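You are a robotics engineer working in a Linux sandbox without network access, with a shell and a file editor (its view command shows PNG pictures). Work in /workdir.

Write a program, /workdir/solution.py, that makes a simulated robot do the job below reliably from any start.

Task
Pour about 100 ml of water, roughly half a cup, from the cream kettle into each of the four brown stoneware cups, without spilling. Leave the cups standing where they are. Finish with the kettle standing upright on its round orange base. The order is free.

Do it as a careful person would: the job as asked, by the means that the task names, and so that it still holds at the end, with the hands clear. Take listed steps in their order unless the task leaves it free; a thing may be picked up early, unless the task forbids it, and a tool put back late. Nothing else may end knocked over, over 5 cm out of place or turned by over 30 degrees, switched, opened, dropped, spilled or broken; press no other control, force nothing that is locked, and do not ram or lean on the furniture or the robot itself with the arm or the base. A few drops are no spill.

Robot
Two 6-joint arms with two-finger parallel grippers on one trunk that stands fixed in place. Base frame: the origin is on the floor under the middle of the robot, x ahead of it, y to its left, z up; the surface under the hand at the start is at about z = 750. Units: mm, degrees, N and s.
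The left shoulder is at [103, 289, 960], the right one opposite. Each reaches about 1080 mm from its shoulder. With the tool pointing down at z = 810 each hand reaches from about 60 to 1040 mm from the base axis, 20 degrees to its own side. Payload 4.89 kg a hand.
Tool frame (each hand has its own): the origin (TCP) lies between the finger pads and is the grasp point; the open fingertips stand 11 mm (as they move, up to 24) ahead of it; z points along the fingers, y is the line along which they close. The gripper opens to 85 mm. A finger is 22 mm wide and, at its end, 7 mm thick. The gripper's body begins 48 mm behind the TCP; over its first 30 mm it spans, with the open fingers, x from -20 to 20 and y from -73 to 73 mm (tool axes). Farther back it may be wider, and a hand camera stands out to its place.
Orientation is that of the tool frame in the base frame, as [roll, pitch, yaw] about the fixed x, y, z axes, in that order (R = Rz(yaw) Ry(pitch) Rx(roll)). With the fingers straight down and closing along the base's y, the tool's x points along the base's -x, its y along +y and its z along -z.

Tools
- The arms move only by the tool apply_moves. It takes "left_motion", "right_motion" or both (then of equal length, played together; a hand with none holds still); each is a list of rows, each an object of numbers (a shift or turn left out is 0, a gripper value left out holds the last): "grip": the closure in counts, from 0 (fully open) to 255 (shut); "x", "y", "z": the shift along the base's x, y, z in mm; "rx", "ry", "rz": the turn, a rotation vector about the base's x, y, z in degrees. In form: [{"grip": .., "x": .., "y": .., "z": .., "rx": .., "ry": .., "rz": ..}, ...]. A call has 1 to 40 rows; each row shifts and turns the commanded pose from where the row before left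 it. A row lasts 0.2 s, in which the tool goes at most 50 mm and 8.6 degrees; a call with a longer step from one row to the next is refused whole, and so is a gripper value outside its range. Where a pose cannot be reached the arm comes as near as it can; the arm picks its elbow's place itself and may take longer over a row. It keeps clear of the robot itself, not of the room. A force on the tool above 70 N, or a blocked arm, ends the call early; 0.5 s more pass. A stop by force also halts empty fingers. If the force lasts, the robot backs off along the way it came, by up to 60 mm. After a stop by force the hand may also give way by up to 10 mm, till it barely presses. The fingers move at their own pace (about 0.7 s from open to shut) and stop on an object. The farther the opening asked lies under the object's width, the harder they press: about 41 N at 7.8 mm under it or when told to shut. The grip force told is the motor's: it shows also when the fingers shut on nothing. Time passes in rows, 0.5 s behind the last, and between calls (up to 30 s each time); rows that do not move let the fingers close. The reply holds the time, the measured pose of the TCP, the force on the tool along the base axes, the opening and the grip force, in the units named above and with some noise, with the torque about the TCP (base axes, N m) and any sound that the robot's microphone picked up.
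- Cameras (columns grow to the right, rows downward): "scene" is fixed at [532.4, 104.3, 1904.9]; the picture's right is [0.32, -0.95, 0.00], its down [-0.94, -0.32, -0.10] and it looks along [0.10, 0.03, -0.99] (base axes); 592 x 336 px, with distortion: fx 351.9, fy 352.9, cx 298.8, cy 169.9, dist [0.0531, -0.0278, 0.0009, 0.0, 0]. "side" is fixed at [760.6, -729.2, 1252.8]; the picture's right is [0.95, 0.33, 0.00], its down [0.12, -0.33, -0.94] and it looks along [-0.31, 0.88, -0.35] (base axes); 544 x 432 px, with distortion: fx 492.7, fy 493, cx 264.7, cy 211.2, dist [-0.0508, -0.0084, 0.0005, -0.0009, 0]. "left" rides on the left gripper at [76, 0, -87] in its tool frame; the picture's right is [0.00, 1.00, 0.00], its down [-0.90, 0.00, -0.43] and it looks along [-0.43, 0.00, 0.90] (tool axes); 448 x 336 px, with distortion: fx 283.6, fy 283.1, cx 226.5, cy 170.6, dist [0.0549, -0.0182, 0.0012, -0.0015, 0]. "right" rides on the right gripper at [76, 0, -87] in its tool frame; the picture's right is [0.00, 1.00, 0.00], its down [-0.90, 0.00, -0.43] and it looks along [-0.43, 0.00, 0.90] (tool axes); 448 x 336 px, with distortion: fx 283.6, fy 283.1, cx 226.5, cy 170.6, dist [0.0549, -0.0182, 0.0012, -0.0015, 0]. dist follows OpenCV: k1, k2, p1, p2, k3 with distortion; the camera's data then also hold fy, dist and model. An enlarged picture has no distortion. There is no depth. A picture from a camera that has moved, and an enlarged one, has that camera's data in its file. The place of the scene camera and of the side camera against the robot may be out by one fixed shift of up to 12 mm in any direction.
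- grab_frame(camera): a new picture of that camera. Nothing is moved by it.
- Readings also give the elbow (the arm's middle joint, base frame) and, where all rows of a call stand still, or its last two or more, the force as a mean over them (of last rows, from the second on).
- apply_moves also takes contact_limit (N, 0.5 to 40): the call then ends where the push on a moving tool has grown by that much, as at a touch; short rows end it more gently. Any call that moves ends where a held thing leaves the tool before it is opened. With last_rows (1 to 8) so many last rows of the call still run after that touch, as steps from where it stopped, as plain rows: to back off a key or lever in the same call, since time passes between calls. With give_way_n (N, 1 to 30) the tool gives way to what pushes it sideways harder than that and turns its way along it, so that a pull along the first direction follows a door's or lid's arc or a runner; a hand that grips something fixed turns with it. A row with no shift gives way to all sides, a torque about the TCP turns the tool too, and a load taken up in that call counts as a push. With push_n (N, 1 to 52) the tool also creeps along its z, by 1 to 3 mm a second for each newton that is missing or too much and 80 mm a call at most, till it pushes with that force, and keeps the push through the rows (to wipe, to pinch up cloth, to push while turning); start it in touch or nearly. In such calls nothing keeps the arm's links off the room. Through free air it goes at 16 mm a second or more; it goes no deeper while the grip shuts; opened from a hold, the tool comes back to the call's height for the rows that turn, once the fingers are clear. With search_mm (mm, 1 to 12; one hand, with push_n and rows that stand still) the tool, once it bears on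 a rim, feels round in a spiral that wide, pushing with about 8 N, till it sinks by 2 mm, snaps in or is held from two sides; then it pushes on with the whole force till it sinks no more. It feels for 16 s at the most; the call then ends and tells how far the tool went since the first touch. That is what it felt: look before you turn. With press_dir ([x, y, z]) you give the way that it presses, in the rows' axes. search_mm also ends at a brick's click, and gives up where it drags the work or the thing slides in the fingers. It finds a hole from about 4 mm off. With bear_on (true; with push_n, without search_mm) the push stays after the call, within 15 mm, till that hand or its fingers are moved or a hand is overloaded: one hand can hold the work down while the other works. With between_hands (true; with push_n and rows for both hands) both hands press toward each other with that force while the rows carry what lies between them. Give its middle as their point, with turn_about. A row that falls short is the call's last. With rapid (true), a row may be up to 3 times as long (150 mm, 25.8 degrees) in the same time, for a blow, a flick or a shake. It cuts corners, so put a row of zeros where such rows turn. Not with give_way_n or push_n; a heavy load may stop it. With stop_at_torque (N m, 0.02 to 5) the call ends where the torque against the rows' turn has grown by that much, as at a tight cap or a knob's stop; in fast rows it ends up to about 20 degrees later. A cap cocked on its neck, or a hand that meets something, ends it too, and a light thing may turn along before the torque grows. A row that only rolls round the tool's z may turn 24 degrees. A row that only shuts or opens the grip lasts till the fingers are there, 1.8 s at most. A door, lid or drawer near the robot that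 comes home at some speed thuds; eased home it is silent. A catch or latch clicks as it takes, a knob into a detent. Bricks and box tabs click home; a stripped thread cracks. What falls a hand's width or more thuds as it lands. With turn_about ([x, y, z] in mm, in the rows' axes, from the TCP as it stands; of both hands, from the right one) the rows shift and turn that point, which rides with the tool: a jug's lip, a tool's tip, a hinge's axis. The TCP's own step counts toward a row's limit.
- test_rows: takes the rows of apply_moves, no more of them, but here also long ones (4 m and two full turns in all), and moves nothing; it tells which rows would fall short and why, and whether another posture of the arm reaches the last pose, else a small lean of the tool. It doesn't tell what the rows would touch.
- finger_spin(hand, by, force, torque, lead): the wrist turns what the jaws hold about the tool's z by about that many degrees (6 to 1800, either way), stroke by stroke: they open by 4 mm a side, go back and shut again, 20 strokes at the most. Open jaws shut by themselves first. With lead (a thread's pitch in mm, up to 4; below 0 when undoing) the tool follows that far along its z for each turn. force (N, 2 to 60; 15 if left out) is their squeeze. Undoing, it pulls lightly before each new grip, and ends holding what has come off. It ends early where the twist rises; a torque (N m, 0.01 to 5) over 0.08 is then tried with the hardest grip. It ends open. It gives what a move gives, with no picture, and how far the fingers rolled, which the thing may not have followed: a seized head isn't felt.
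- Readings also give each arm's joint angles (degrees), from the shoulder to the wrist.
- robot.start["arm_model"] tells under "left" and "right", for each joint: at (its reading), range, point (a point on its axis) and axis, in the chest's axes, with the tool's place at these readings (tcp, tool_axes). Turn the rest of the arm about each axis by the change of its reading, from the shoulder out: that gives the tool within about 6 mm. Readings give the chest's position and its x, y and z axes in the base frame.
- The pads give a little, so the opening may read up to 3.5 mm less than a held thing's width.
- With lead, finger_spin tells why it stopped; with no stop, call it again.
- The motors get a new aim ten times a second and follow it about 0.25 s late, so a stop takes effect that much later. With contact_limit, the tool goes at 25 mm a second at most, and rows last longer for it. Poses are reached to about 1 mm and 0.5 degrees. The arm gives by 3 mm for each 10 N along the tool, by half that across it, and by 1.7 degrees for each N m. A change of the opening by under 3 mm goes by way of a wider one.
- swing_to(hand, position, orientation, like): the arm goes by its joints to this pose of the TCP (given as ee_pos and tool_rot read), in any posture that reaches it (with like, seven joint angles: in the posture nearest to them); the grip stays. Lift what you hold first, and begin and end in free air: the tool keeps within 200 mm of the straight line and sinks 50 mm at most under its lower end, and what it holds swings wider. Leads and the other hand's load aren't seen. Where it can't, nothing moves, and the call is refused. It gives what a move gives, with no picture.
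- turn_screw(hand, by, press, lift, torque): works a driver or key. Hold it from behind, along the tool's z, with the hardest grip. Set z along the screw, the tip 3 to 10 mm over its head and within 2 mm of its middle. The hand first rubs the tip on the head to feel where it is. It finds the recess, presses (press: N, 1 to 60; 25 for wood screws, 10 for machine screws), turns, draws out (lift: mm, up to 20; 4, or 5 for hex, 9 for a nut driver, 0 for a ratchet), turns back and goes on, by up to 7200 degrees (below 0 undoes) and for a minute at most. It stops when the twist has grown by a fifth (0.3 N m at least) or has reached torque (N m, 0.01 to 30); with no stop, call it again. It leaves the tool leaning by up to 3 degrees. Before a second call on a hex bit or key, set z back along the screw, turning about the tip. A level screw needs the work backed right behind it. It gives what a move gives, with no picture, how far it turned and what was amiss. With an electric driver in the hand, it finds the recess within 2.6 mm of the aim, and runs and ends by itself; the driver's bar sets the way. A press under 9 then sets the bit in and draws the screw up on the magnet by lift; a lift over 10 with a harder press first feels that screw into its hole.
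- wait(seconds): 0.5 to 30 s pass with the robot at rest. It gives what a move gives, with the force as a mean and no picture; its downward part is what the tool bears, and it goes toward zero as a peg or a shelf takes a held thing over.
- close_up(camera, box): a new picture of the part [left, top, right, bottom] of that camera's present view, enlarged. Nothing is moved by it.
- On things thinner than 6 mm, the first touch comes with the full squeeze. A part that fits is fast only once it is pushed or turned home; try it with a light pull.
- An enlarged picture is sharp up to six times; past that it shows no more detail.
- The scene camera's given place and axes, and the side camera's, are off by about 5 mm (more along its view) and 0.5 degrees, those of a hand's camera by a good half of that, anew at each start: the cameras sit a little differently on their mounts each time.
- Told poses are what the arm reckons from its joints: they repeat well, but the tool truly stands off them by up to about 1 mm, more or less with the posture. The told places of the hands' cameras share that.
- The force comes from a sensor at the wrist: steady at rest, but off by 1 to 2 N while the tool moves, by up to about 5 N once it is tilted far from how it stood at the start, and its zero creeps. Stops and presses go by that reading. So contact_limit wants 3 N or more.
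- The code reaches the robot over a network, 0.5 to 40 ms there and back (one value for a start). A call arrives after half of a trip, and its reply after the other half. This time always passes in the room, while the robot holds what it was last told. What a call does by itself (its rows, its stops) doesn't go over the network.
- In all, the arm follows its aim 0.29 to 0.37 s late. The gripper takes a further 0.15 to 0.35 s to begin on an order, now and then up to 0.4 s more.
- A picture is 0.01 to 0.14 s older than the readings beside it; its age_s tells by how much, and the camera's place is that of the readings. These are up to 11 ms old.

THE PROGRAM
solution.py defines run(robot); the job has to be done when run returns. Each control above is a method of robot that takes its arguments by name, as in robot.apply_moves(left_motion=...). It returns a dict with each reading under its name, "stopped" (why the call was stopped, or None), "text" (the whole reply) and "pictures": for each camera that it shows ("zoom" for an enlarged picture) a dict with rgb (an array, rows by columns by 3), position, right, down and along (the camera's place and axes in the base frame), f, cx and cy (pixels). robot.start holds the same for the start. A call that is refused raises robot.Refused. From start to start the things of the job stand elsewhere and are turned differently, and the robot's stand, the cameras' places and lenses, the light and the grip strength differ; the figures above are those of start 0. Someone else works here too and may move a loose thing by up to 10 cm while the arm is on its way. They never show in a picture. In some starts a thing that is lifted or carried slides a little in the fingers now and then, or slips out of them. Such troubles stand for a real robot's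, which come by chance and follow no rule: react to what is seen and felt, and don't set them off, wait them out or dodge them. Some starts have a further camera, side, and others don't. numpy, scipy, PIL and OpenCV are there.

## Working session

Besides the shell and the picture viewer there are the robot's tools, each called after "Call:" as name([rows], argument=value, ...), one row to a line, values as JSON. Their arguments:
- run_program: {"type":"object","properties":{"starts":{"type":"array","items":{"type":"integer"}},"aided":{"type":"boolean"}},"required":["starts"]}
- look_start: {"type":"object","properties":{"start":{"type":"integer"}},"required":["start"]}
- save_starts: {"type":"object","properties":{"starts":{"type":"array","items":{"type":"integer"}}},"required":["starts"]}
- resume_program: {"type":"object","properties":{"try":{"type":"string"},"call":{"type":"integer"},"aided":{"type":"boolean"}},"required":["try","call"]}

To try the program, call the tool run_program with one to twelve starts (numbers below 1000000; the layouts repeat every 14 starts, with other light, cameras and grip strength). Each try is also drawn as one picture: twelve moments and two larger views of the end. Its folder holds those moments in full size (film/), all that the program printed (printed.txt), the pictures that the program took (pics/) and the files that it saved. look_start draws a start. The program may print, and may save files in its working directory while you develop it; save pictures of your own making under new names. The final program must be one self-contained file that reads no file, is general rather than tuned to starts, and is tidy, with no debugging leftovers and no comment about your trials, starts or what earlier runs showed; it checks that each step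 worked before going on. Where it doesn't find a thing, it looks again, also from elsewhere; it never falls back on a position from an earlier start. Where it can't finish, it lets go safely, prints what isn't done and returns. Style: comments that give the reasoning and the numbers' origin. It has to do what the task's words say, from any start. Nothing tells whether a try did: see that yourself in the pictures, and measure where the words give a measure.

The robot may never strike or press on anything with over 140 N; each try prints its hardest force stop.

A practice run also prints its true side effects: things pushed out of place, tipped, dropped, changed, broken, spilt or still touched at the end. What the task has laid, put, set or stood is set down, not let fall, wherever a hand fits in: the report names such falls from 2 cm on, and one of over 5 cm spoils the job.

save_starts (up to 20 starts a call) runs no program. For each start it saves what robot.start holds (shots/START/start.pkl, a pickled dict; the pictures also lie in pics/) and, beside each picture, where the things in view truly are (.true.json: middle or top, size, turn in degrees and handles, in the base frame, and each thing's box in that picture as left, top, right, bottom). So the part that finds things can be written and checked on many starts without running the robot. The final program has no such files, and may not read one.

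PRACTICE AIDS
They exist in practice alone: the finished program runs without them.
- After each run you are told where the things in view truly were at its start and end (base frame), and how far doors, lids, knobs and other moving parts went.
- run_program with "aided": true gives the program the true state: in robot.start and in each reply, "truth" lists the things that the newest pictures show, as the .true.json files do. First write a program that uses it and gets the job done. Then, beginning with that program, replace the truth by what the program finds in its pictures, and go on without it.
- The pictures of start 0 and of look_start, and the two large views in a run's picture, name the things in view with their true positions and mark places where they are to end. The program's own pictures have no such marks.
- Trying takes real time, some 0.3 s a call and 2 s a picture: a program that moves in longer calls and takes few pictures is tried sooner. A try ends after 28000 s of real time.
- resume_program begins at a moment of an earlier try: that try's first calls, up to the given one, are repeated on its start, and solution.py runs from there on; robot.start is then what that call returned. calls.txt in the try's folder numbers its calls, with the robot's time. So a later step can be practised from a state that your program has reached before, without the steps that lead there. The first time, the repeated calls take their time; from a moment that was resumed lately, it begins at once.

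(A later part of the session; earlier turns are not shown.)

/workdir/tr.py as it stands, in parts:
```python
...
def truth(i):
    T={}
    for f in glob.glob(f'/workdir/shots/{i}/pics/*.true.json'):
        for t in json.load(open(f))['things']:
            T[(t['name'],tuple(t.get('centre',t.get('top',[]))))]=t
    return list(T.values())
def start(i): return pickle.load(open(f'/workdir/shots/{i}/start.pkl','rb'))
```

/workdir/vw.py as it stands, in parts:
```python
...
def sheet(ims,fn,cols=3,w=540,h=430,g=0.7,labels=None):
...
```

```bash
cd /workdir && cat src/d_plan.py src/x_aided.py; cat tr.py lib0.py vw.py t1.py an.py
```

```text
# ---------------------------------------------------------------- planning

LENS = np.array([76.0, 0.0, -87.0])     # the hand's camera in the tool's frame
AMPLE = 30.0                            # more room to spare than this is no better
BACK_OFF = shift(z=-55)                 # along the tool, till the fingers are out of the loop


def aiming(tool, target, down, aside, height):
    """The tool moved so that its camera, at `height`, has the target in that direction."""
    way = np.radians(bearing(tool[:, 2]) + aside)
    reach = (height - target[2]) / np.tan(np.radians(down))
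    lens = target[0] - reach * np.cos(way), target[1] - reach * np.sin(way), height
    return shift(*(lens - place(tool, LENS))) @ tool


def best(arm, options):
    """Of (margin, first tool pose, result), the results that can be played, best first.

    Room to spare counts most; then how far the hand has to go and its wrist to turn.
    """
    roll = arm.posture(arm.aim[None])[0][0, 5]

    def merit(option):
        margin, pose, _ = option
        return (min(margin, AMPLE) - 0.08 * abs(arm.posture(pose[None])[0][0, 5] - roll)
                - 0.01 * length(pose[:3, 3] - arm.aim[:3, 3]))

    return [option[2] for option in sorted(options, key=merit, reverse=True) if option[0] > 0]


def views(arm, side, target):
    """Poses from which the loaded hand's camera sees a point, past the kettle's handle."""
    poses = [aiming(standing((0, 0), yaw) @ np.linalg.inv(arm.load), target, 36, -19 * side, height)
             for yaw in range(0, 360, 15) for height in (CARRY_Z + 105, CARRY_Z + 150)]
    return best(arm, [(arm.margin([pose], arm.load) - 0.1 * (pose[2, 3] - poses[0][2, 3]), pose, pose)
                      for pose in poses])


def pouring(cup, heading, tilt):
    """The kettle's pose as it pours toward `heading`, with its lip as low as is safe."""
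    short = 12.0        # a gentle stream lands about this far ahead of the lip
    sin, cos = np.sin(np.radians(tilt)), np.cos(np.radians(tilt))
    over_desk = 16 + LIP[2] * cos - (LIP[0] - BODY_R) * sin     # the foot stays 16 up
    over_cup = CUP_H + max(24, (3 + (CUP_R - short) * cos) / sin)    # the belly 12 off the rim
    return (standing(cup, heading) @ shift(-short, 0, max(over_desk, over_cup))
            @ turn(y=tilt) @ shift(*-LIP))


def lowering(cup, heading, tilt):
    """The kettle's way down to a cup, from where its foot is above the other cups."""
    high = pouring(cup, heading, tilt - 8)
    high[2, 3] += CARRY_Z - place(high, HULL)[:, 2].min()
    return between(high, pouring(cup, heading, tilt), 5)


def pour_options(arm, load, cup, first, last):
    """The headings for a pour between two tilts."""
    cups, options = arm.room.cups, []
    arm.room.cups = [other for other in cups if other is not cup]
    for heading in range(0, 360, 6):
        kettle = [*lowering(cup, heading, first),
                  *(pouring(cup, heading, tilt) for tilt in np.linspace(first, last, 5))]
        poses = kettle @ np.linalg.inv(load)
        # The foot is close to the desk by design, so that gap does not rank headings.
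        margin = arm.margin(poses, load, low=False) if arm.margin(poses, load) > 0 else -1
        options.append((margin, poses[0], heading))
    arm.room.cups = cups
    return options


def handling_margin(arm, kettle, load):
    """Room to spare for taking up or leaving the kettle at a pose."""
    tool, stands = kettle @ np.linalg.inv(load), arm.room.kettle
    arm.room.kettle = None
    margin = min(arm.margin([tool, tool @ BACK_OFF, shift(z=70) @ tool @ BACK_OFF]),
                 arm.margin(between(tool, shift(z=CARRY_Z - kettle[2, 3]) @ tool, 3), load, low=False)
                 + 5)
    arm.room.kettle = stands
    return margin


def stand_options(arm, load, spot, height):
    """The kettle's poses for standing it on a spot."""
    kettles = [standing(spot, yaw, height) for yaw in range(0, 360, 6)]
    return [(handling_margin(arm, kettle, load), kettle @ np.linalg.inv(load), kettle)
            for kettle in kettles]


import pickle
def project(p,P):
    d=np.asarray(P,float)-p['position']; z=d@p['along']; x=d@p['right']/z; y=d@p['down']/z
    if 'dist' in p:
        k1,k2,p1,p2,k3=p['dist']; r=x*x+y*y; g=1+k1*r+k2*r*r+k3*r**3
        x,y=x*g+2*p1*x*y+p2*(r+2*x*x), y*g+p1*(r+2*y*y)+2*p2*x*y
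    return np.stack([p['f']*x+p['cx'],p.get('fy',p['f'])*y+p['cy']],-1)
OUT=[]
def run(robot):
    try: run2(robot)
    finally: pickle.dump(OUT,open('e.pkl','wb'))
def run2(robot):
    def keep(tag,rep,c):
        p=dict(rep['pictures'][c]); p['tag']=tag; p['rep']={a:v for a,v in rep.items() if a!='pictures'}; OUT.append(p); return p
    def frame(c,tag): return keep(tag,robot.grab_frame(camera=c),c)
    def zoom(c,ref,P,rad,tag):
        u=project(ref,P); r=rad*ref['f']/((np.asarray(P)-ref['position'])@ref['along']); H,W=ref['rgb'].shape[:2]
        box=[max(0,u[0]-r),max(0,u[1]-r),min(W,u[0]+r),min(H,u[1]+r)]
        return keep(tag,robot.close_up(camera=c,box=[int(b) for b in box]),'zoom')
    th=lambda p,n:[t for t in p['rep']['truth'] if t['name']==n]
    def state(p):
        k=th(p,'electric kettle'); K=a.pose()@L
        print(p['tag'],a.reply['time_s'],'w',a.read('grip_width'),a.read('grip_force'),'F',a.read('wrist_force'),'T',a.read('torque'),'model',place(K,(-16,0,73.5)).round(1),round(bearing(-K[:,0]),1),'true',[(x['centre'],x['yaw'],x['tilt']) for x in k])
    a,b=Arm(robot,'left'),Arm(robot,'right'); room=Room(997,597); a.room=b.room=room
    b.line(shift(330,-480,1100)@hand_facing(0,90),48); a.line(shift(360,330,1080)@hand_facing(0,90),48)
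    S=frame('scene','scene'); frame('left','fingers')
    k=th(S,'electric kettle')[0]; K=standing(k['centre'],k['yaw']+180)@shift(16)
    ph=th(S,'mobile phone')[0]['centre']; room.far_wall+=ph[0]-563; room.left_wall+=ph[1]-429
    room.cups=[np.array(c['centre'][:2]) for c in th(S,'stoneware cup')]; base=[np.array(t['top']) for t in th(S,'kettle base') if 'top' in t][0]
    zoom('scene',S,place(K,(0,0,LID_Z)),120,'s_kettle'); zoom('scene',S,base,100,'s_base')
    for c in room.cups: zoom('scene',S,(*c,821),90,'s_cup')
    side=max((1,-1),key=lambda s:handling_margin(a,K,np.linalg.inv(handle_grip(s)))); G=handle_grip(side); L=np.linalg.inv(G)
    room.kettle=K; hd=bearing((K@G)[:,2])
    look=aiming(hand_facing(hd,65),place(K,(-15,0,LID_Z)),50,0,DESK_Z+LID_Z+165)
    print('side',side,a.margin([look])); a.travel(look); p=frame('left','k_look'); zoom('left',p,place(K,(-15,0,LID_Z)),80,'k_lookz')
    k=th(p,'electric kettle')[0]; K=standing(k['centre'],k['yaw']+180)@shift(16); room.kettle=None
    a.jaws(160); a.line(K@G@BACK_OFF,30); p=frame('left','k_pre'); state(p)
    k=th(p,'electric kettle')[0]; K2=standing(k['centre'],k['yaw']+180)@shift(16)
    if length(K2[:2,3]-K[:2,3])>3: print('moved'); return
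    a.line(K@G,12); a.jaws(255); print(a.borne()); state(frame('left','grip'))
    a.load=L; a.line(shift(z=CARRY_Z-DESK_Z)@a.aim,15); print(a.borne()); state(frame('left','lift'))
    t=41.
    for cup in sorted(room.cups,key=lambda c:-length(c-a.foot[:2])):
        V=views(a,side,(*cup,821))[0]; a.travel(V); p=frame('left','c_look'); state(p); z=zoom('left',p,(*cup,821),48,'c_0')
        tc=[np.array(c['centre'][:2]) for c in th(p,'stoneware cup')]; print(cup,min(length(c-cup) for c in tc))
        h=best(a,pour_options(a,L,cup,t-6,t+8))[0]; print('heading',h)
        low=lowering(cup,h,t-6)@G; a.travel(low[0]); a.follow(timed(low,25,3)); z=zoom('scene',S,(*cup,821),140,'s_pour'); state(z)
        tc=[np.array(c['centre'][:2]) for c in th(z,'stoneware cup')]; print(cup,tc)
        a.follow([pouring(cup,h,x)@G for x in [*np.linspace(t-6,t-1,5)[1:],*np.linspace(t-1,t+7,17)[1:],*[t+7]*10]]); print('tilt',t+7,np.degrees(np.arccos((a.pose()@L)[2,2])))
        state(zoom('scene',S,(*cup,821),140,'s_pour2'))
        a.follow(timed(np.array([*(pouring(cup,h,x)@G for x in np.linspace(t+7,t-6,6)),*low[::-1]]),25,3))
        a.travel(V); zoom('left',p,(*cup,821),48,f'c_{t+7}'); print(a.borne()); t+=7
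    V=views(a,side,base)[0]; a.travel(V); p=frame('left','b_look'); state(p); zoom('left',p,base,80,'b_lookz'); print(base,th(p,'kettle base'))
    K=best(a,stand_options(a,L,base,766))[0]
    a.travel(shift(z=CARRY_Z-766)@K@G); state(frame('left','b_high'))
    a.line(shift(z=22)@K@G,20); state(frame('left','b_low'))
    print(a.play(timed(between(a.aim,shift(z=-4)@K@G),2,5),contact_limit=10), a.pose()[2,3]-(K@G)[2,3]); state(frame('left','b_down'))
    a.jaws(160); state(frame('left','b_open')); a.line(a.aim@BACK_OFF,12); state(frame('left','b_out')); a.line(shift(z=80)@a.aim,30); zoom('scene',S,base+[0,0,100],140,'s_end')
import json,glob,pickle
def truth(i):
    T={}
    for f in glob.glob(f'/workdir/shots/{i}/pics/*.true.json'):
        for t in json.load(open(f))['things']:
            T[(t['name'],tuple(t.get('centre',t.get('top',[]))))]=t
    return list(T.values())
def start(i): return pickle.load(open(f'/workdir/shots/{i}/start.pkl','rb'))
import numpy as np, cv2, pickle, time
from scipy.spatial.transform import Rotation as Rot
def rot(v): return Rot.from_rotvec(np.asarray(v,float),degrees=True).as_matrix()
def rvec(R): return Rot.from_matrix(R).as_rotvec(degrees=True)
def rpy(a): return Rot.from_euler('xyz',a,degrees=True).as_matrix()
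def unit(a): a=np.radians(a); return np.array([np.cos(a),np.sin(a),0])
def toolR(head,pitch,flip=False):
    # tool z toward heading, pitched down; tool x (camera) up/forward unless flip
    h=unit(head); c,s=np.cos(np.radians(pitch)),np.sin(np.radians(pitch))
    z=h*c-np.array([0,0,s]); x=h*s+np.array([0,0,c])
    if flip: x=-x
    return np.column_stack([x,np.cross(z,x),z])
def project(p,P):
    d=np.asarray(P,float)-p['position']; z=d@p['along']; x=d@p['right']/z; y=d@p['down']/z
    if 'dist' in p:
        k1,k2,p1,p2,k3=p['dist']; r=x*x+y*y; g=1+k1*r+k2*r*r+k3*r**3
        x,y=x*g+2*p1*x*y+p2*(r+2*x*x), y*g+p1*(r+2*y*y)+2*p2*x*y
    return np.stack([p['f']*x+p['cx'],p.get('fy',p['f'])*y+p['cy']],-1)
class Bot:
    def __init__(s,robot):
        s.r=robot; s.last=robot.start; s.cmd={}
        for h in('left','right'): s.sync(h)
    def pose(s,h): return np.array(s.last[h+'_ee_pos'],float),rpy(s.last[h+'_tool_rot'])
    def sync(s,h): s.cmd[h]=s.pose(h)
    def path(s,h,poses,**kw):
        rows=[]; p,R=s.cmd[h]
        for q,Q in poses:
            d=q-p; w=rvec(Q@R.T); rows.append(dict(zip(('x','y','z','rx','ry','rz'),map(float,[*d,*w])))); p,R=q,Q
        for i in range(0,len(rows),40):
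            s.last=s.r.apply_moves(**{h+'_motion':rows[i:i+40]},**kw)
            if s.last['stopped']:
                print('STOP',s.last['stopped']); s.sync(h); return s.last
        s.cmd[h]=(p,R); return s.last
    def go(s,h,q,Q=None,v=40,w=8,about=None,**kw):
        p,R=s.cmd[h]; Q=R if Q is None else Q; q=np.asarray(q,float)
        a=np.zeros(3) if about is None else about
        rv=rvec(Q@R.T); n=int(max(1,np.ceil(np.linalg.norm(q-p)/v),np.ceil(np.linalg.norm(rv)/w)))
        P=[]
        for t in np.arange(1,n+1)/n:
            Rt=rot(rv*t)@R; P.append(((p+R@a)*(1-t)+(q+Q@a)*t-Rt@a,Rt))
        return s.path(h,P,**kw)
    def grip(s,h,g):
        s.last=s.r.apply_moves(**{h+'_motion':[{'grip':g}]}); return s.last
    def wait(s,t): s.last=s.r.wait(seconds=t); return s.last
    def frame(s,c): 
        s.rep=s.r.grab_frame(camera=c); return s.rep['pictures'][c]
    def zoom(s,c,ref,P,rad):
        u=project(ref,P); r=rad*ref['f']/((np.asarray(P)-ref['position'])@ref['along']); H,W=ref['rgb'].shape[:2]
        box=[max(0,u[0]-r),max(0,u[1]-r),min(W,u[0]+r),min(H,u[1]+r)]
        s.rep=s.r.close_up(camera=c,box=[int(b) for b in box]); return s.rep['pictures']['zoom']
def things(rep,name): return [t for t in rep['truth'] if t['name']==name] if isinstance(rep['truth'],list) else [t for t in rep['truth']['things'] if t['name']==name]
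import cv2,numpy as np
def gam(im,g=0.7): return (255*(im/255.)**g).astype(np.uint8)
def sheet(ims,fn,cols=3,w=540,h=430,g=0.7,labels=None):
    out=[]
    for i,im in enumerate(ims):
        if im.ndim==2: im=np.dstack([im]*3)
        s=min(w/im.shape[1],h/im.shape[0]); im=cv2.resize(np.ascontiguousarray(im),None,fx=s,fy=s,interpolation=cv2.INTER_AREA if s<1 else cv2.INTER_CUBIC)
        c=np.zeros((h,w,3),np.uint8); c[:im.shape[0],:im.shape[1]]=gam(im[:h,:w,::-1],g)
        if labels is not None: cv2.putText(c,str(labels[i]),(3,15),0,0.5,(0,255,0),1)
        out.append(c)
    while len(out)%cols: out.append(out[0]*0)
    cv2.imwrite(fn,np.vstack([np.hstack(out[i:i+cols]) for i in range(0,len(out),cols)]))
from lib0 import project,unit
def rect(p,O,U,V,ur,vr,s=4,grid=10):
    us=np.arange(ur[0],ur[1],1/s); vs=np.arange(vr[1],vr[0],-1/s)
    P=np.asarray(O,float)+us[None,:,None]*np.asarray(U,float)+vs[:,None,None]*np.asarray(V,float)
    m=project(p,P).astype(np.float32); im=cv2.remap(p['rgb'],m[...,0],m[...,1],cv2.INTER_CUBIC)
    if grid:
        for u in range(int(np.ceil(ur[0]/grid))*grid,int(ur[1]),grid):
            for v in range(int(np.ceil(vr[0]/grid))*grid,int(vr[1]),grid):
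                cv2.circle(im,(int(round((u-ur[0])*s)),int(round((vr[1]-v)*s))),2 if u%(5*grid)==0 and v%(5*grid)==0 else 1,(255,0,0) if u==0 or v==0 else (0,255,255),-1)
    return im
exec(open('src/a_geom.py').read()+open('src/c_arm.py').read()+open('src/d_plan.py').read())
from tr import *
import time
class R: pass
def lay(i):
    T=truth(i); g=lambda n:[t for t in T if t['name']==n]
    k=g('electric kettle')[0]; K=standing(k['centre'],k['yaw']+180)@shift(16)
    ph=g('mobile phone')[0]['centre']
    return K,[np.array(c['centre'][:2]) for c in g('stoneware cup')],[np.array(b['top'][:2]) for b in g('kettle base') if 'top' in b][0],997+ph[0]-563,597+ph[1]-429
if __name__=='__main__':
  for i in range(14):
    r=R(); r.start=start(i); K,cups,base,fw,lw=lay(i); room=Room(fw,lw); room.cups=cups
    a=Arm(r,'left'); a.room=room
    for s in(1,-1):
        G=handle_grip(s); L=np.linalg.inv(G); a.load=None; t0=time.time()
        m=handling_margin(a,K,L); o=f'{i} {s:2d} grasp {m:5.0f}'
        def go(T):
            P=a.route(T); a.aim=T
            return 'NONE' if P is None else len(timed(P,35,7))
        if m>0:
            a.aim=shift(360,330,1080)@hand_facing(0,90); room.kettle=K
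            look=aiming(hand_facing(bearing((K@G)[:,2]),65),place(K,(-15,0,LID_Z)),50,0,DESK_Z+LID_Z+165); o+=f' look {a.margin([look]):.0f} [{go(look)}]'; room.kettle=None
            a.aim=shift(z=100)@K@G
        else: a.aim=standing((500,0),90*s,CARRY_Z)@G
        a.load=L; t=41
        for cup in sorted(room.cups,key=lambda c:-length(c-a.foot[:2])):
            V=views(a,s,(*cup,821))[0]; o+=f' | v{a.margin([V],L):.0f} [{go(V)}]'
            op=pour_options(a,L,cup,t-6,t+9); hs=best(a,op)
            if hs: o+=f' p{[x[0] for x in op if x[2]==hs[0]][0]:.0f} [{go(lowering(cup,hs[0],t-6)[0]@G)}]'
            else: o+=' NOPOUR'
            a.aim=V; t+=7
        V=views(a,s,(*base,766))[0]; o+=f' | base v{a.margin([V],L):.0f} [{go(V)}]'
        k=best(a,stand_options(a,L,base,766))[0]; o+=f' {handling_margin(a,k,L):.0f} [{go(shift(z=85)@k@G)}]'
        print(o,round(time.time()-t0,1))
from t1 import *
import pickle
def truepose(rep):
    T={t['name']:t for t in rep['truth']}
    if 'electric kettle' not in T: return None
    pts=[];dirs=[];k=T['electric kettle']
    pts+=[((-15.7,0,73.6),k['centre']),((-94.3,0,88),k['handles'][0])]
    if 'kettle lid' in T: l=T['kettle lid']; pts+=[((0,0,146),l['centre']),((-60.5,0,148),l['pivot'])]; dirs+=[((0,-1,0),l['axis'])]
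    if 'kettle lid button' in T: l=T['kettle lid button']; pts+=[((-72,0,148),l['centre'])]; dirs+=[((0,0,-1),l['axis'])]
    if 'kettle switch' in T: l=T['kettle switch']; pts+=[((-78,0,15),l['centre']),((-54,0,15),l['pivot']),((-89,0,19),l['handles'][0])]; dirs+=[((0,-1,0),l['axis'])]
    K0=standing(k['centre'],k['yaw']+180,k['centre'][2]-73)
    f=lambda x:shift(*x[:3])@K0@turn(*x[3:])
    def res(x):
        K=f(x); return np.concatenate([place(K,a)-b for a,b in pts]+[100*(K[:3,:3]@a-b) for a,b in dirs]+[[1.5*(np.degrees(np.arccos(min(1,K[2,2])))-k['tilt'])]])
    return f(least_squares(res,[0,0,0,0.1,k['tilt'],0]).x),len(pts)
def toolpose(rep,h='left'):
    P=shift(*rep[h+'_ee_pos']); P[:3,:3]=Rotation.from_euler('xyz',rep[h+'_tool_rot'],degrees=True).as_matrix(); return P
if __name__=='__main__':
  for r,s in ((1,1),(3,-1)):
    for p in pickle.load(open(f'runs/007_start{r}/e.pkl','rb')):
        if p['tag'][:2] in('c_','b_','gr','li') and p['tag'] not in('c_0','b_lookz') or 'pour' in p['tag']:
            t=truepose(p['rep'])
            if t is None: continue
            D=np.linalg.inv(toolpose(p['rep'])@np.linalg.inv(handle_grip(s)))@t[0]
            print(r,p['tag'],p['rep']['time_s'],t[1],(place(D,(-94,0,106))-(-94,0,106)).round(1),turn_of(D).round(1),p['rep']['left_grip_width'])
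```

```bash
cd /workdir && cat > t3.py <<'E'
from tr import *; from vw import *
ims=[start(i)['pictures']['scene']['rgb'] for i in range(0,12)]
sheet(ims,'v/a.png',cols=3,w=592,h=336,g=1,labels=list(range(12)))
E
python t3.py; python -c "
from tr import *
for t in truth(0): print(t)
s=start(0); print(s.keys()); print({k:(v if k!='rgb' else v.shape) for k,v in s['pictures']['scene'].items()})
for i in range(20):
    p=start(i)['pictures']; print(i,p['scene']['rgb'].shape,p['scene']['position'],round(p['scene']['f']),[round(x,2) for x in p['scene']['along']],p['left']['rgb'].shape,round(p['left']['f']),'side' in p)
"
```

```text
{'name': 'electric kettle', 'centre': [566.0, -188.0, 824.0], 'size': [172.0, 124.0, 147.0], 'yaw': 10.0, 'tilt': 0, 'foot_top_z': [750.0, 897.0], 'handles': [[643.0, -174.0, 838.0]]}
{'name': 'stoneware cup', 'centre': [715.0, 204.0, 785.0], 'size': [75.0, 77.0, 71.0], 'yaw': -91.0, 'tilt': 0, 'foot_top_z': [750.0, 821.0], 'box': [102, 246, 144, 304]}
{'name': 'stoneware cup', 'centre': [816.0, 315.0, 785.0], 'size': [75.0, 77.0, 71.0], 'yaw': -66.0, 'tilt': 0, 'foot_top_z': [750.0, 821.0], 'box': [163, 286, 206, 342]}
{'name': 'stoneware cup', 'centre': [590.0, 323.0, 785.0], 'size': [75.0, 77.0, 71.0], 'yaw': -14.0, 'tilt': 0, 'foot_top_z': [750.0, 821.0], 'box': [155, 188, 207, 247]}
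{'name': 'stoneware cup', 'centre': [601.0, 118.0, 785.0], 'size': [75.0, 77.0, 71.0], 'yaw': 138.0, 'tilt': 0, 'foot_top_z': [750.0, 821.0], 'box': [17, 194, 86, 254]}
{'name': 'kettle base', 'top': [812.0, 505.0, 766.0], 'size': [124.0, 124.0], 'yaw': -90.0}
{'name': 'kettle lid', 'centre': [550.0, -191.0, 896.0], 'handles': [[546.0, -198.0, 901.0]], 'moves': 'turns', 'axis': [-0.18, 0.98, 0.0], 'pivot': [610.0, -180.0, 898.0], 'now': 0.0, 'shut_open': [0.0, 80.0]}
{'name': 'kettle lid button', 'centre': [621.0, -178.0, 898.0], 'handles': [[621.0, -178.0, 900.0]], 'moves': 'slides', 'axis': [0.0, 0.0, -1.0], 'now': -0.0, 'shut_open': [0.0, 3.0]}
{'name': 'mobile phone', 'centre': [563.0, 429.0, 755.0], 'size': [76.0, 156.0, 10.0], 'yaw': -84.0, 'tilt': 0, 'foot_top_z': [750.0, 760.0], 'box': [221, 146, 272, 231]}
{'name': 'desk light switch rocker', 'centre': [80.0, 584.0, 1143.0], 'handles': [[80.0, 585.0, 1123.0]], 'moves': 'turns', 'axis': [1.0, 0.0, 0.0], 'pivot': [80.0, 586.0, 1143.0], 'now': 7.0, 'shut_open': [-7.0, 7.0]}
{'name': 'kettle switch', 'centre': [627.0, -177.0, 765.0], 'handles': [[638.0, -175.0, 769.0]], 'moves': 'turns', 'axis': [-0.18, 0.98, 0.0], 'pivot': [603.0, -181.0, 765.0], 'now': -0.0, 'shut_open': [0.0, 14.0]}
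{'name': 'earbud case lid', 'centre': [682.0, 496.0, 770.0], 'handles': [[661.0, 487.0, 768.0]], 'moves': 'turns', 'axis': [-0.41, 0.91, 0.0], 'pivot': [704.0, 506.0, 764.0], 'now': -0.0, 'shut_open': [0.0, 100.0], 'box': [265, 239, 299, 263]}
{'name': 'earbud case', 'centre': [682.0, 496.0, 757.0], 'size': [62.0, 46.0, 14.0], 'yaw': -66.0, 'tilt': 0, 'foot_top_z': [750.0, 764.0], 'box': [265, 235, 297, 250]}
dict_keys(['stopped', 'text', 'time_s', 'left_ee_pos', 'left_tool_rot', 'left_wrist_force', 'left_torque', 'left_grip_width', 'left_grip_force', 'left_joint angles', 'left_elbow', 'right_ee_pos', 'right_tool_rot', 'right_wrist_force', 'right_torque', 'right_grip_width', 'right_grip_force', 'right_joint angles', 'right_elbow', 'chest position', 'chest axes', 'pictures', 'arm_model'])
{'position': array([ 532.4,  104.3, 1904.9]), 'right': array([ 0.3241, -0.946 ,  0.    ]), 'down': array([-0.9412, -0.3224, -0.1012]), 'along': array([ 0.0958,  0.0328, -0.9949]), 'f': 351.9, 'cx': 298.8, 'cy': 169.9, 'fy': 352.9, 'dist': array([ 0.0531, -0.0278,  0.0009,  0.    ,  0.    ]), 'model': 'radial', 'age_s': 0.023, 'rgb': (336, 592, 3)}
0 (336, 592, 3) [ 532.4  104.3 1904.9] 352 [np.float64(0.1), np.float64(0.03), np.float64(-0.99)] (336, 448, 3) 284 True
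1 (336, 592, 3) [ 446.6  -24.6 1829.1] 253 [np.float64(0.17), np.float64(0.11), np.float64(-0.98)] (336, 448, 3) 284 True
2 (336, 592, 3) [ 568.5  154.  1859.3] 388 [np.float64(0.17), np.float64(0.03), np.float64(-0.99)] (336, 448, 3) 284 True
3 (336, 592, 3) [ 657.3  330.2 1864.8] 278 [np.float64(0.06), np.float64(-0.09), np.float64(-0.99)] (336, 448, 3) 284 True
4 (336, 592, 3) [ 847.8  345.1 1874.5] 308 [np.float64(-0.27), np.float64(-0.18), np.float64(-0.95)] (336, 448, 3) 284 True
5 (336, 592, 3) [ 901.2  141.1 1759.4] 278 [np.float64(-0.33), np.float64(-0.02), np.float64(-0.94)] (336, 448, 3) 284 True
6 (336, 592, 3) [ 818.   299.  1845.9] 292 [np.float64(-0.15), np.float64(-0.12), np.float64(-0.98)] (336, 448, 3) 284 True
7 (336, 592, 3) [ 700.8  235.3 1853.9] 296 [np.float64(-0.13), np.float64(-0.06), np.float64(-0.99)] (336, 448, 3) 284 True
8 (336, 592, 3) [ 768.7  286.2 1829.7] 275 [np.float64(-0.1), np.float64(-0.14), np.float64(-0.98)] (336, 448, 3) 284 True
9 (336, 592, 3) [ 540.   -78.9 1839.4] 292 [np.float64(0.03), np.float64(0.27), np.float64(-0.96)] (336, 448, 3) 284 True
10 (336, 592, 3) [ 834.  -106.4 1973.1] 340 [np.float64(-0.15), np.float64(0.06), np.float64(-0.99)] (336, 448, 3) 284 True
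11 (336, 592, 3) [ 634.8  217.3 1910.2] 238 [np.float64(-0.02), np.float64(-0.15), np.float64(-0.99)] (336, 448, 3) 284 True
12 (336, 592, 3) [ 794.   231.7 1885.1] 257 [np.float64(-0.04), np.float64(-0.08), np.float64(-1.0)] (336, 448, 3) 284 True
13 (336, 592, 3) [ 423.4  287.3 1818. ] 269 [np.float64(0.24), np.float64(-0.06), np.float64(-0.97)] (336, 448, 3) 284 True
14 (336, 592, 3) [ 664.5  196.5 1904.6] 322 [np.float64(0.01), np.float64(-0.0), np.float64(-1.0)] (336, 448, 3) 284 True
15 (336, 592, 3) [ 921.7  211.7 1804.6] 287 [np.float64(-0.32), np.float64(-0.09), np.float64(-0.94)] (336, 448, 3) 284 True
16 (336, 592, 3) [ 762.5  273.6 1864.9] 276 [np.float64(-0.06), np.float64(-0.14), np.float64(-0.99)] (336, 448, 3) 284 True
17 (336, 592, 3) [ 843.9 -122.3 2140.1] 447 [np.float64(-0.16), np.float64(0.21), np.float64(-0.97)] (336, 448, 3) 284 True
18 (336, 592, 3) [ 844.5  221.7 1884.4] 314 [np.float64(-0.25), np.float64(0.01), np.float64(-0.97)] (336, 448, 3) 284 True
19 (336, 592, 3) [ 560.7  177.9 1794.9] 286 [np.float64(0.13), np.float64(-0.06), np.float64(-0.99)] (336, 448, 3) 284 True
```

View /workdir/v/a.png

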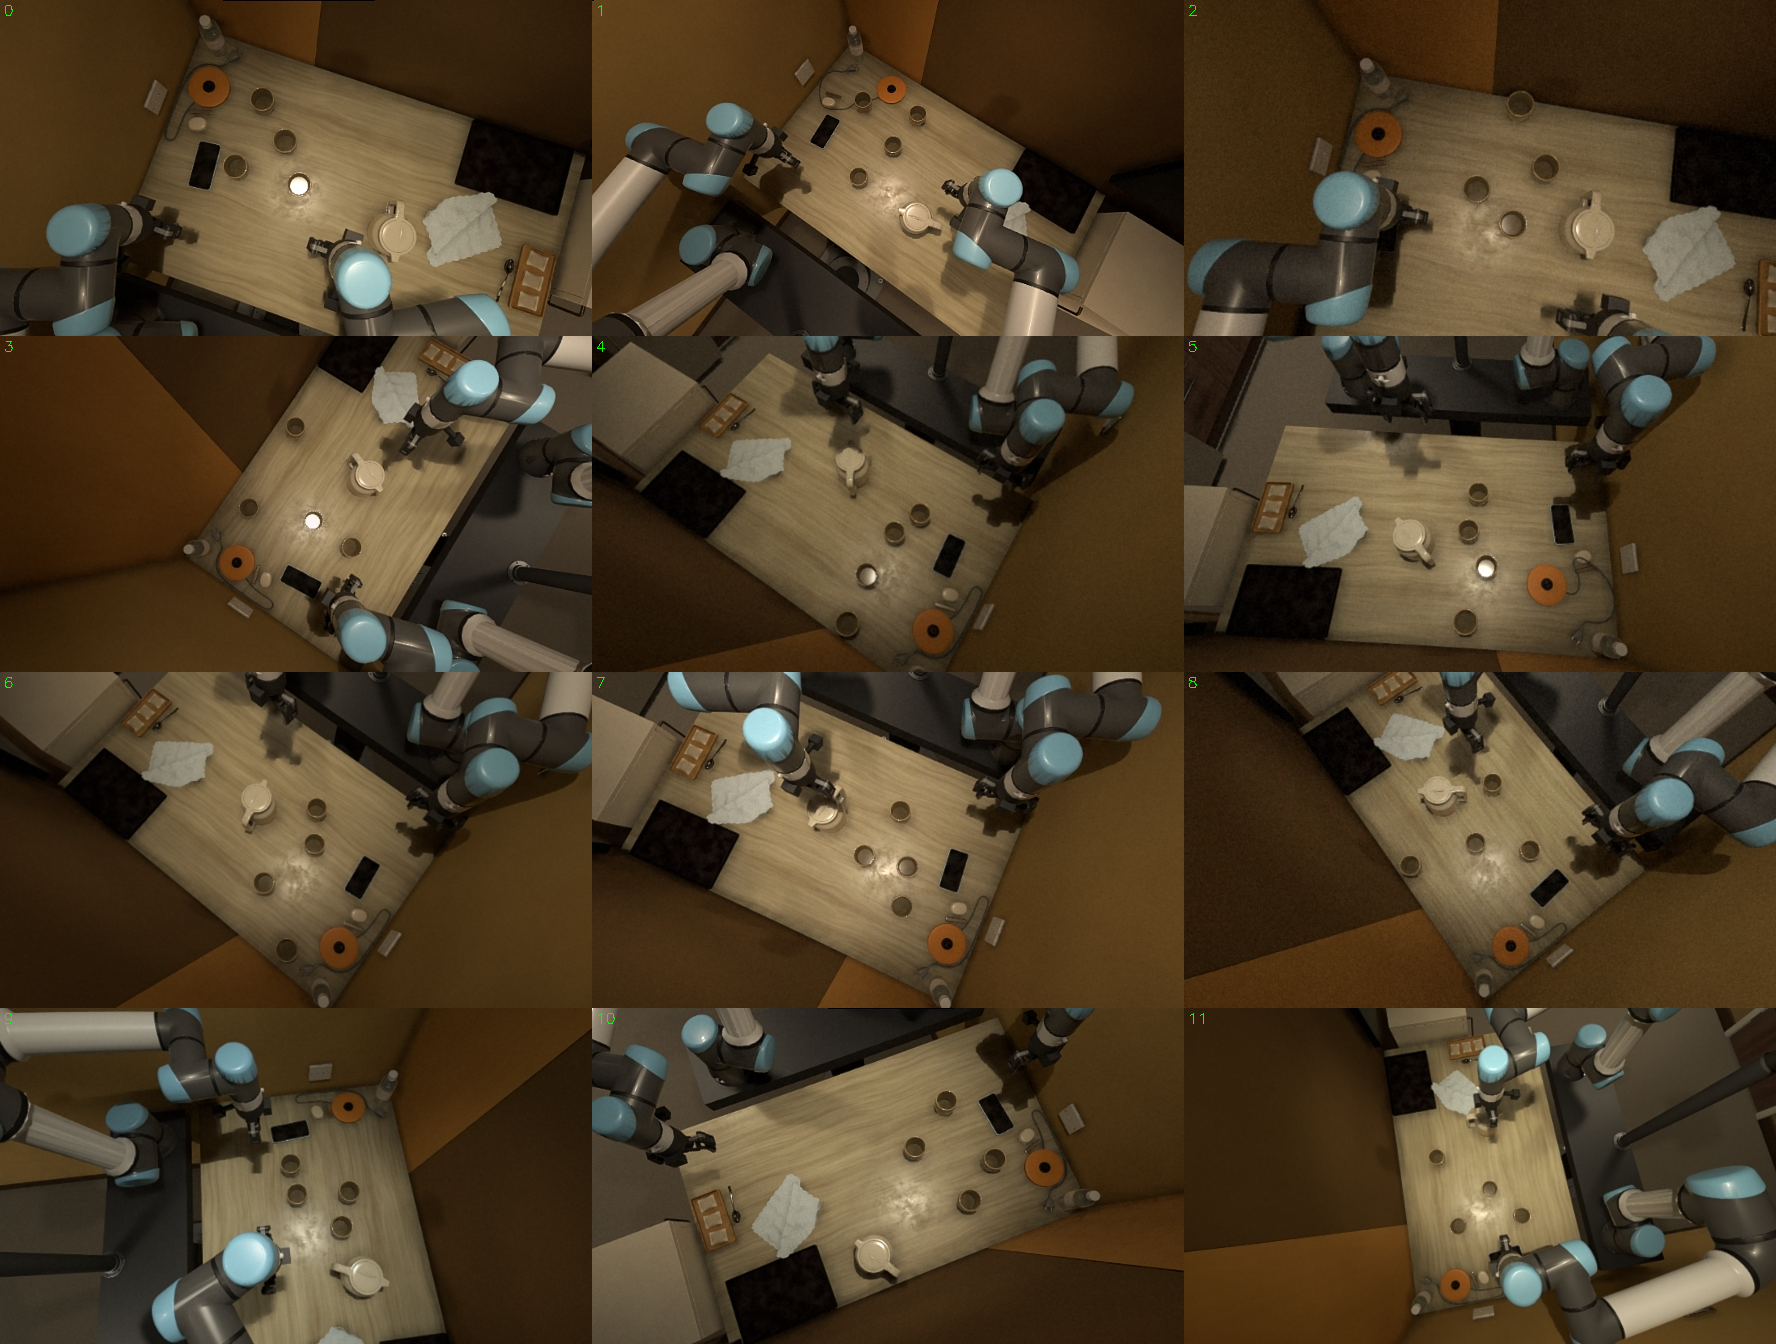

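```bash
cd /workdir && cat > t3.py <<'E'
from tr import *; from vw import *
ims=[];lab=[]
for r in (3,1):
    E=pickle.load(open(f'runs/007_start{r}/e.pkl','rb'))
    want=['fingers','k_look','k_lookz','k_pre','grip','lift','c_look','b_look','b_high','b_low','b_down','b_open'] if r==3 else ['k_pre','grip','c_look','b_low']
    for w in want:
        p=[p for p in E if p['tag']==w][0]; ims.append(p['rgb']); lab.append(f'{r} {w}')
sheet(ims,'v/a.png',cols=4,w=448,h=336,g=0.8,labels=lab)
E
python t3.py
```

```text
(no output)
```

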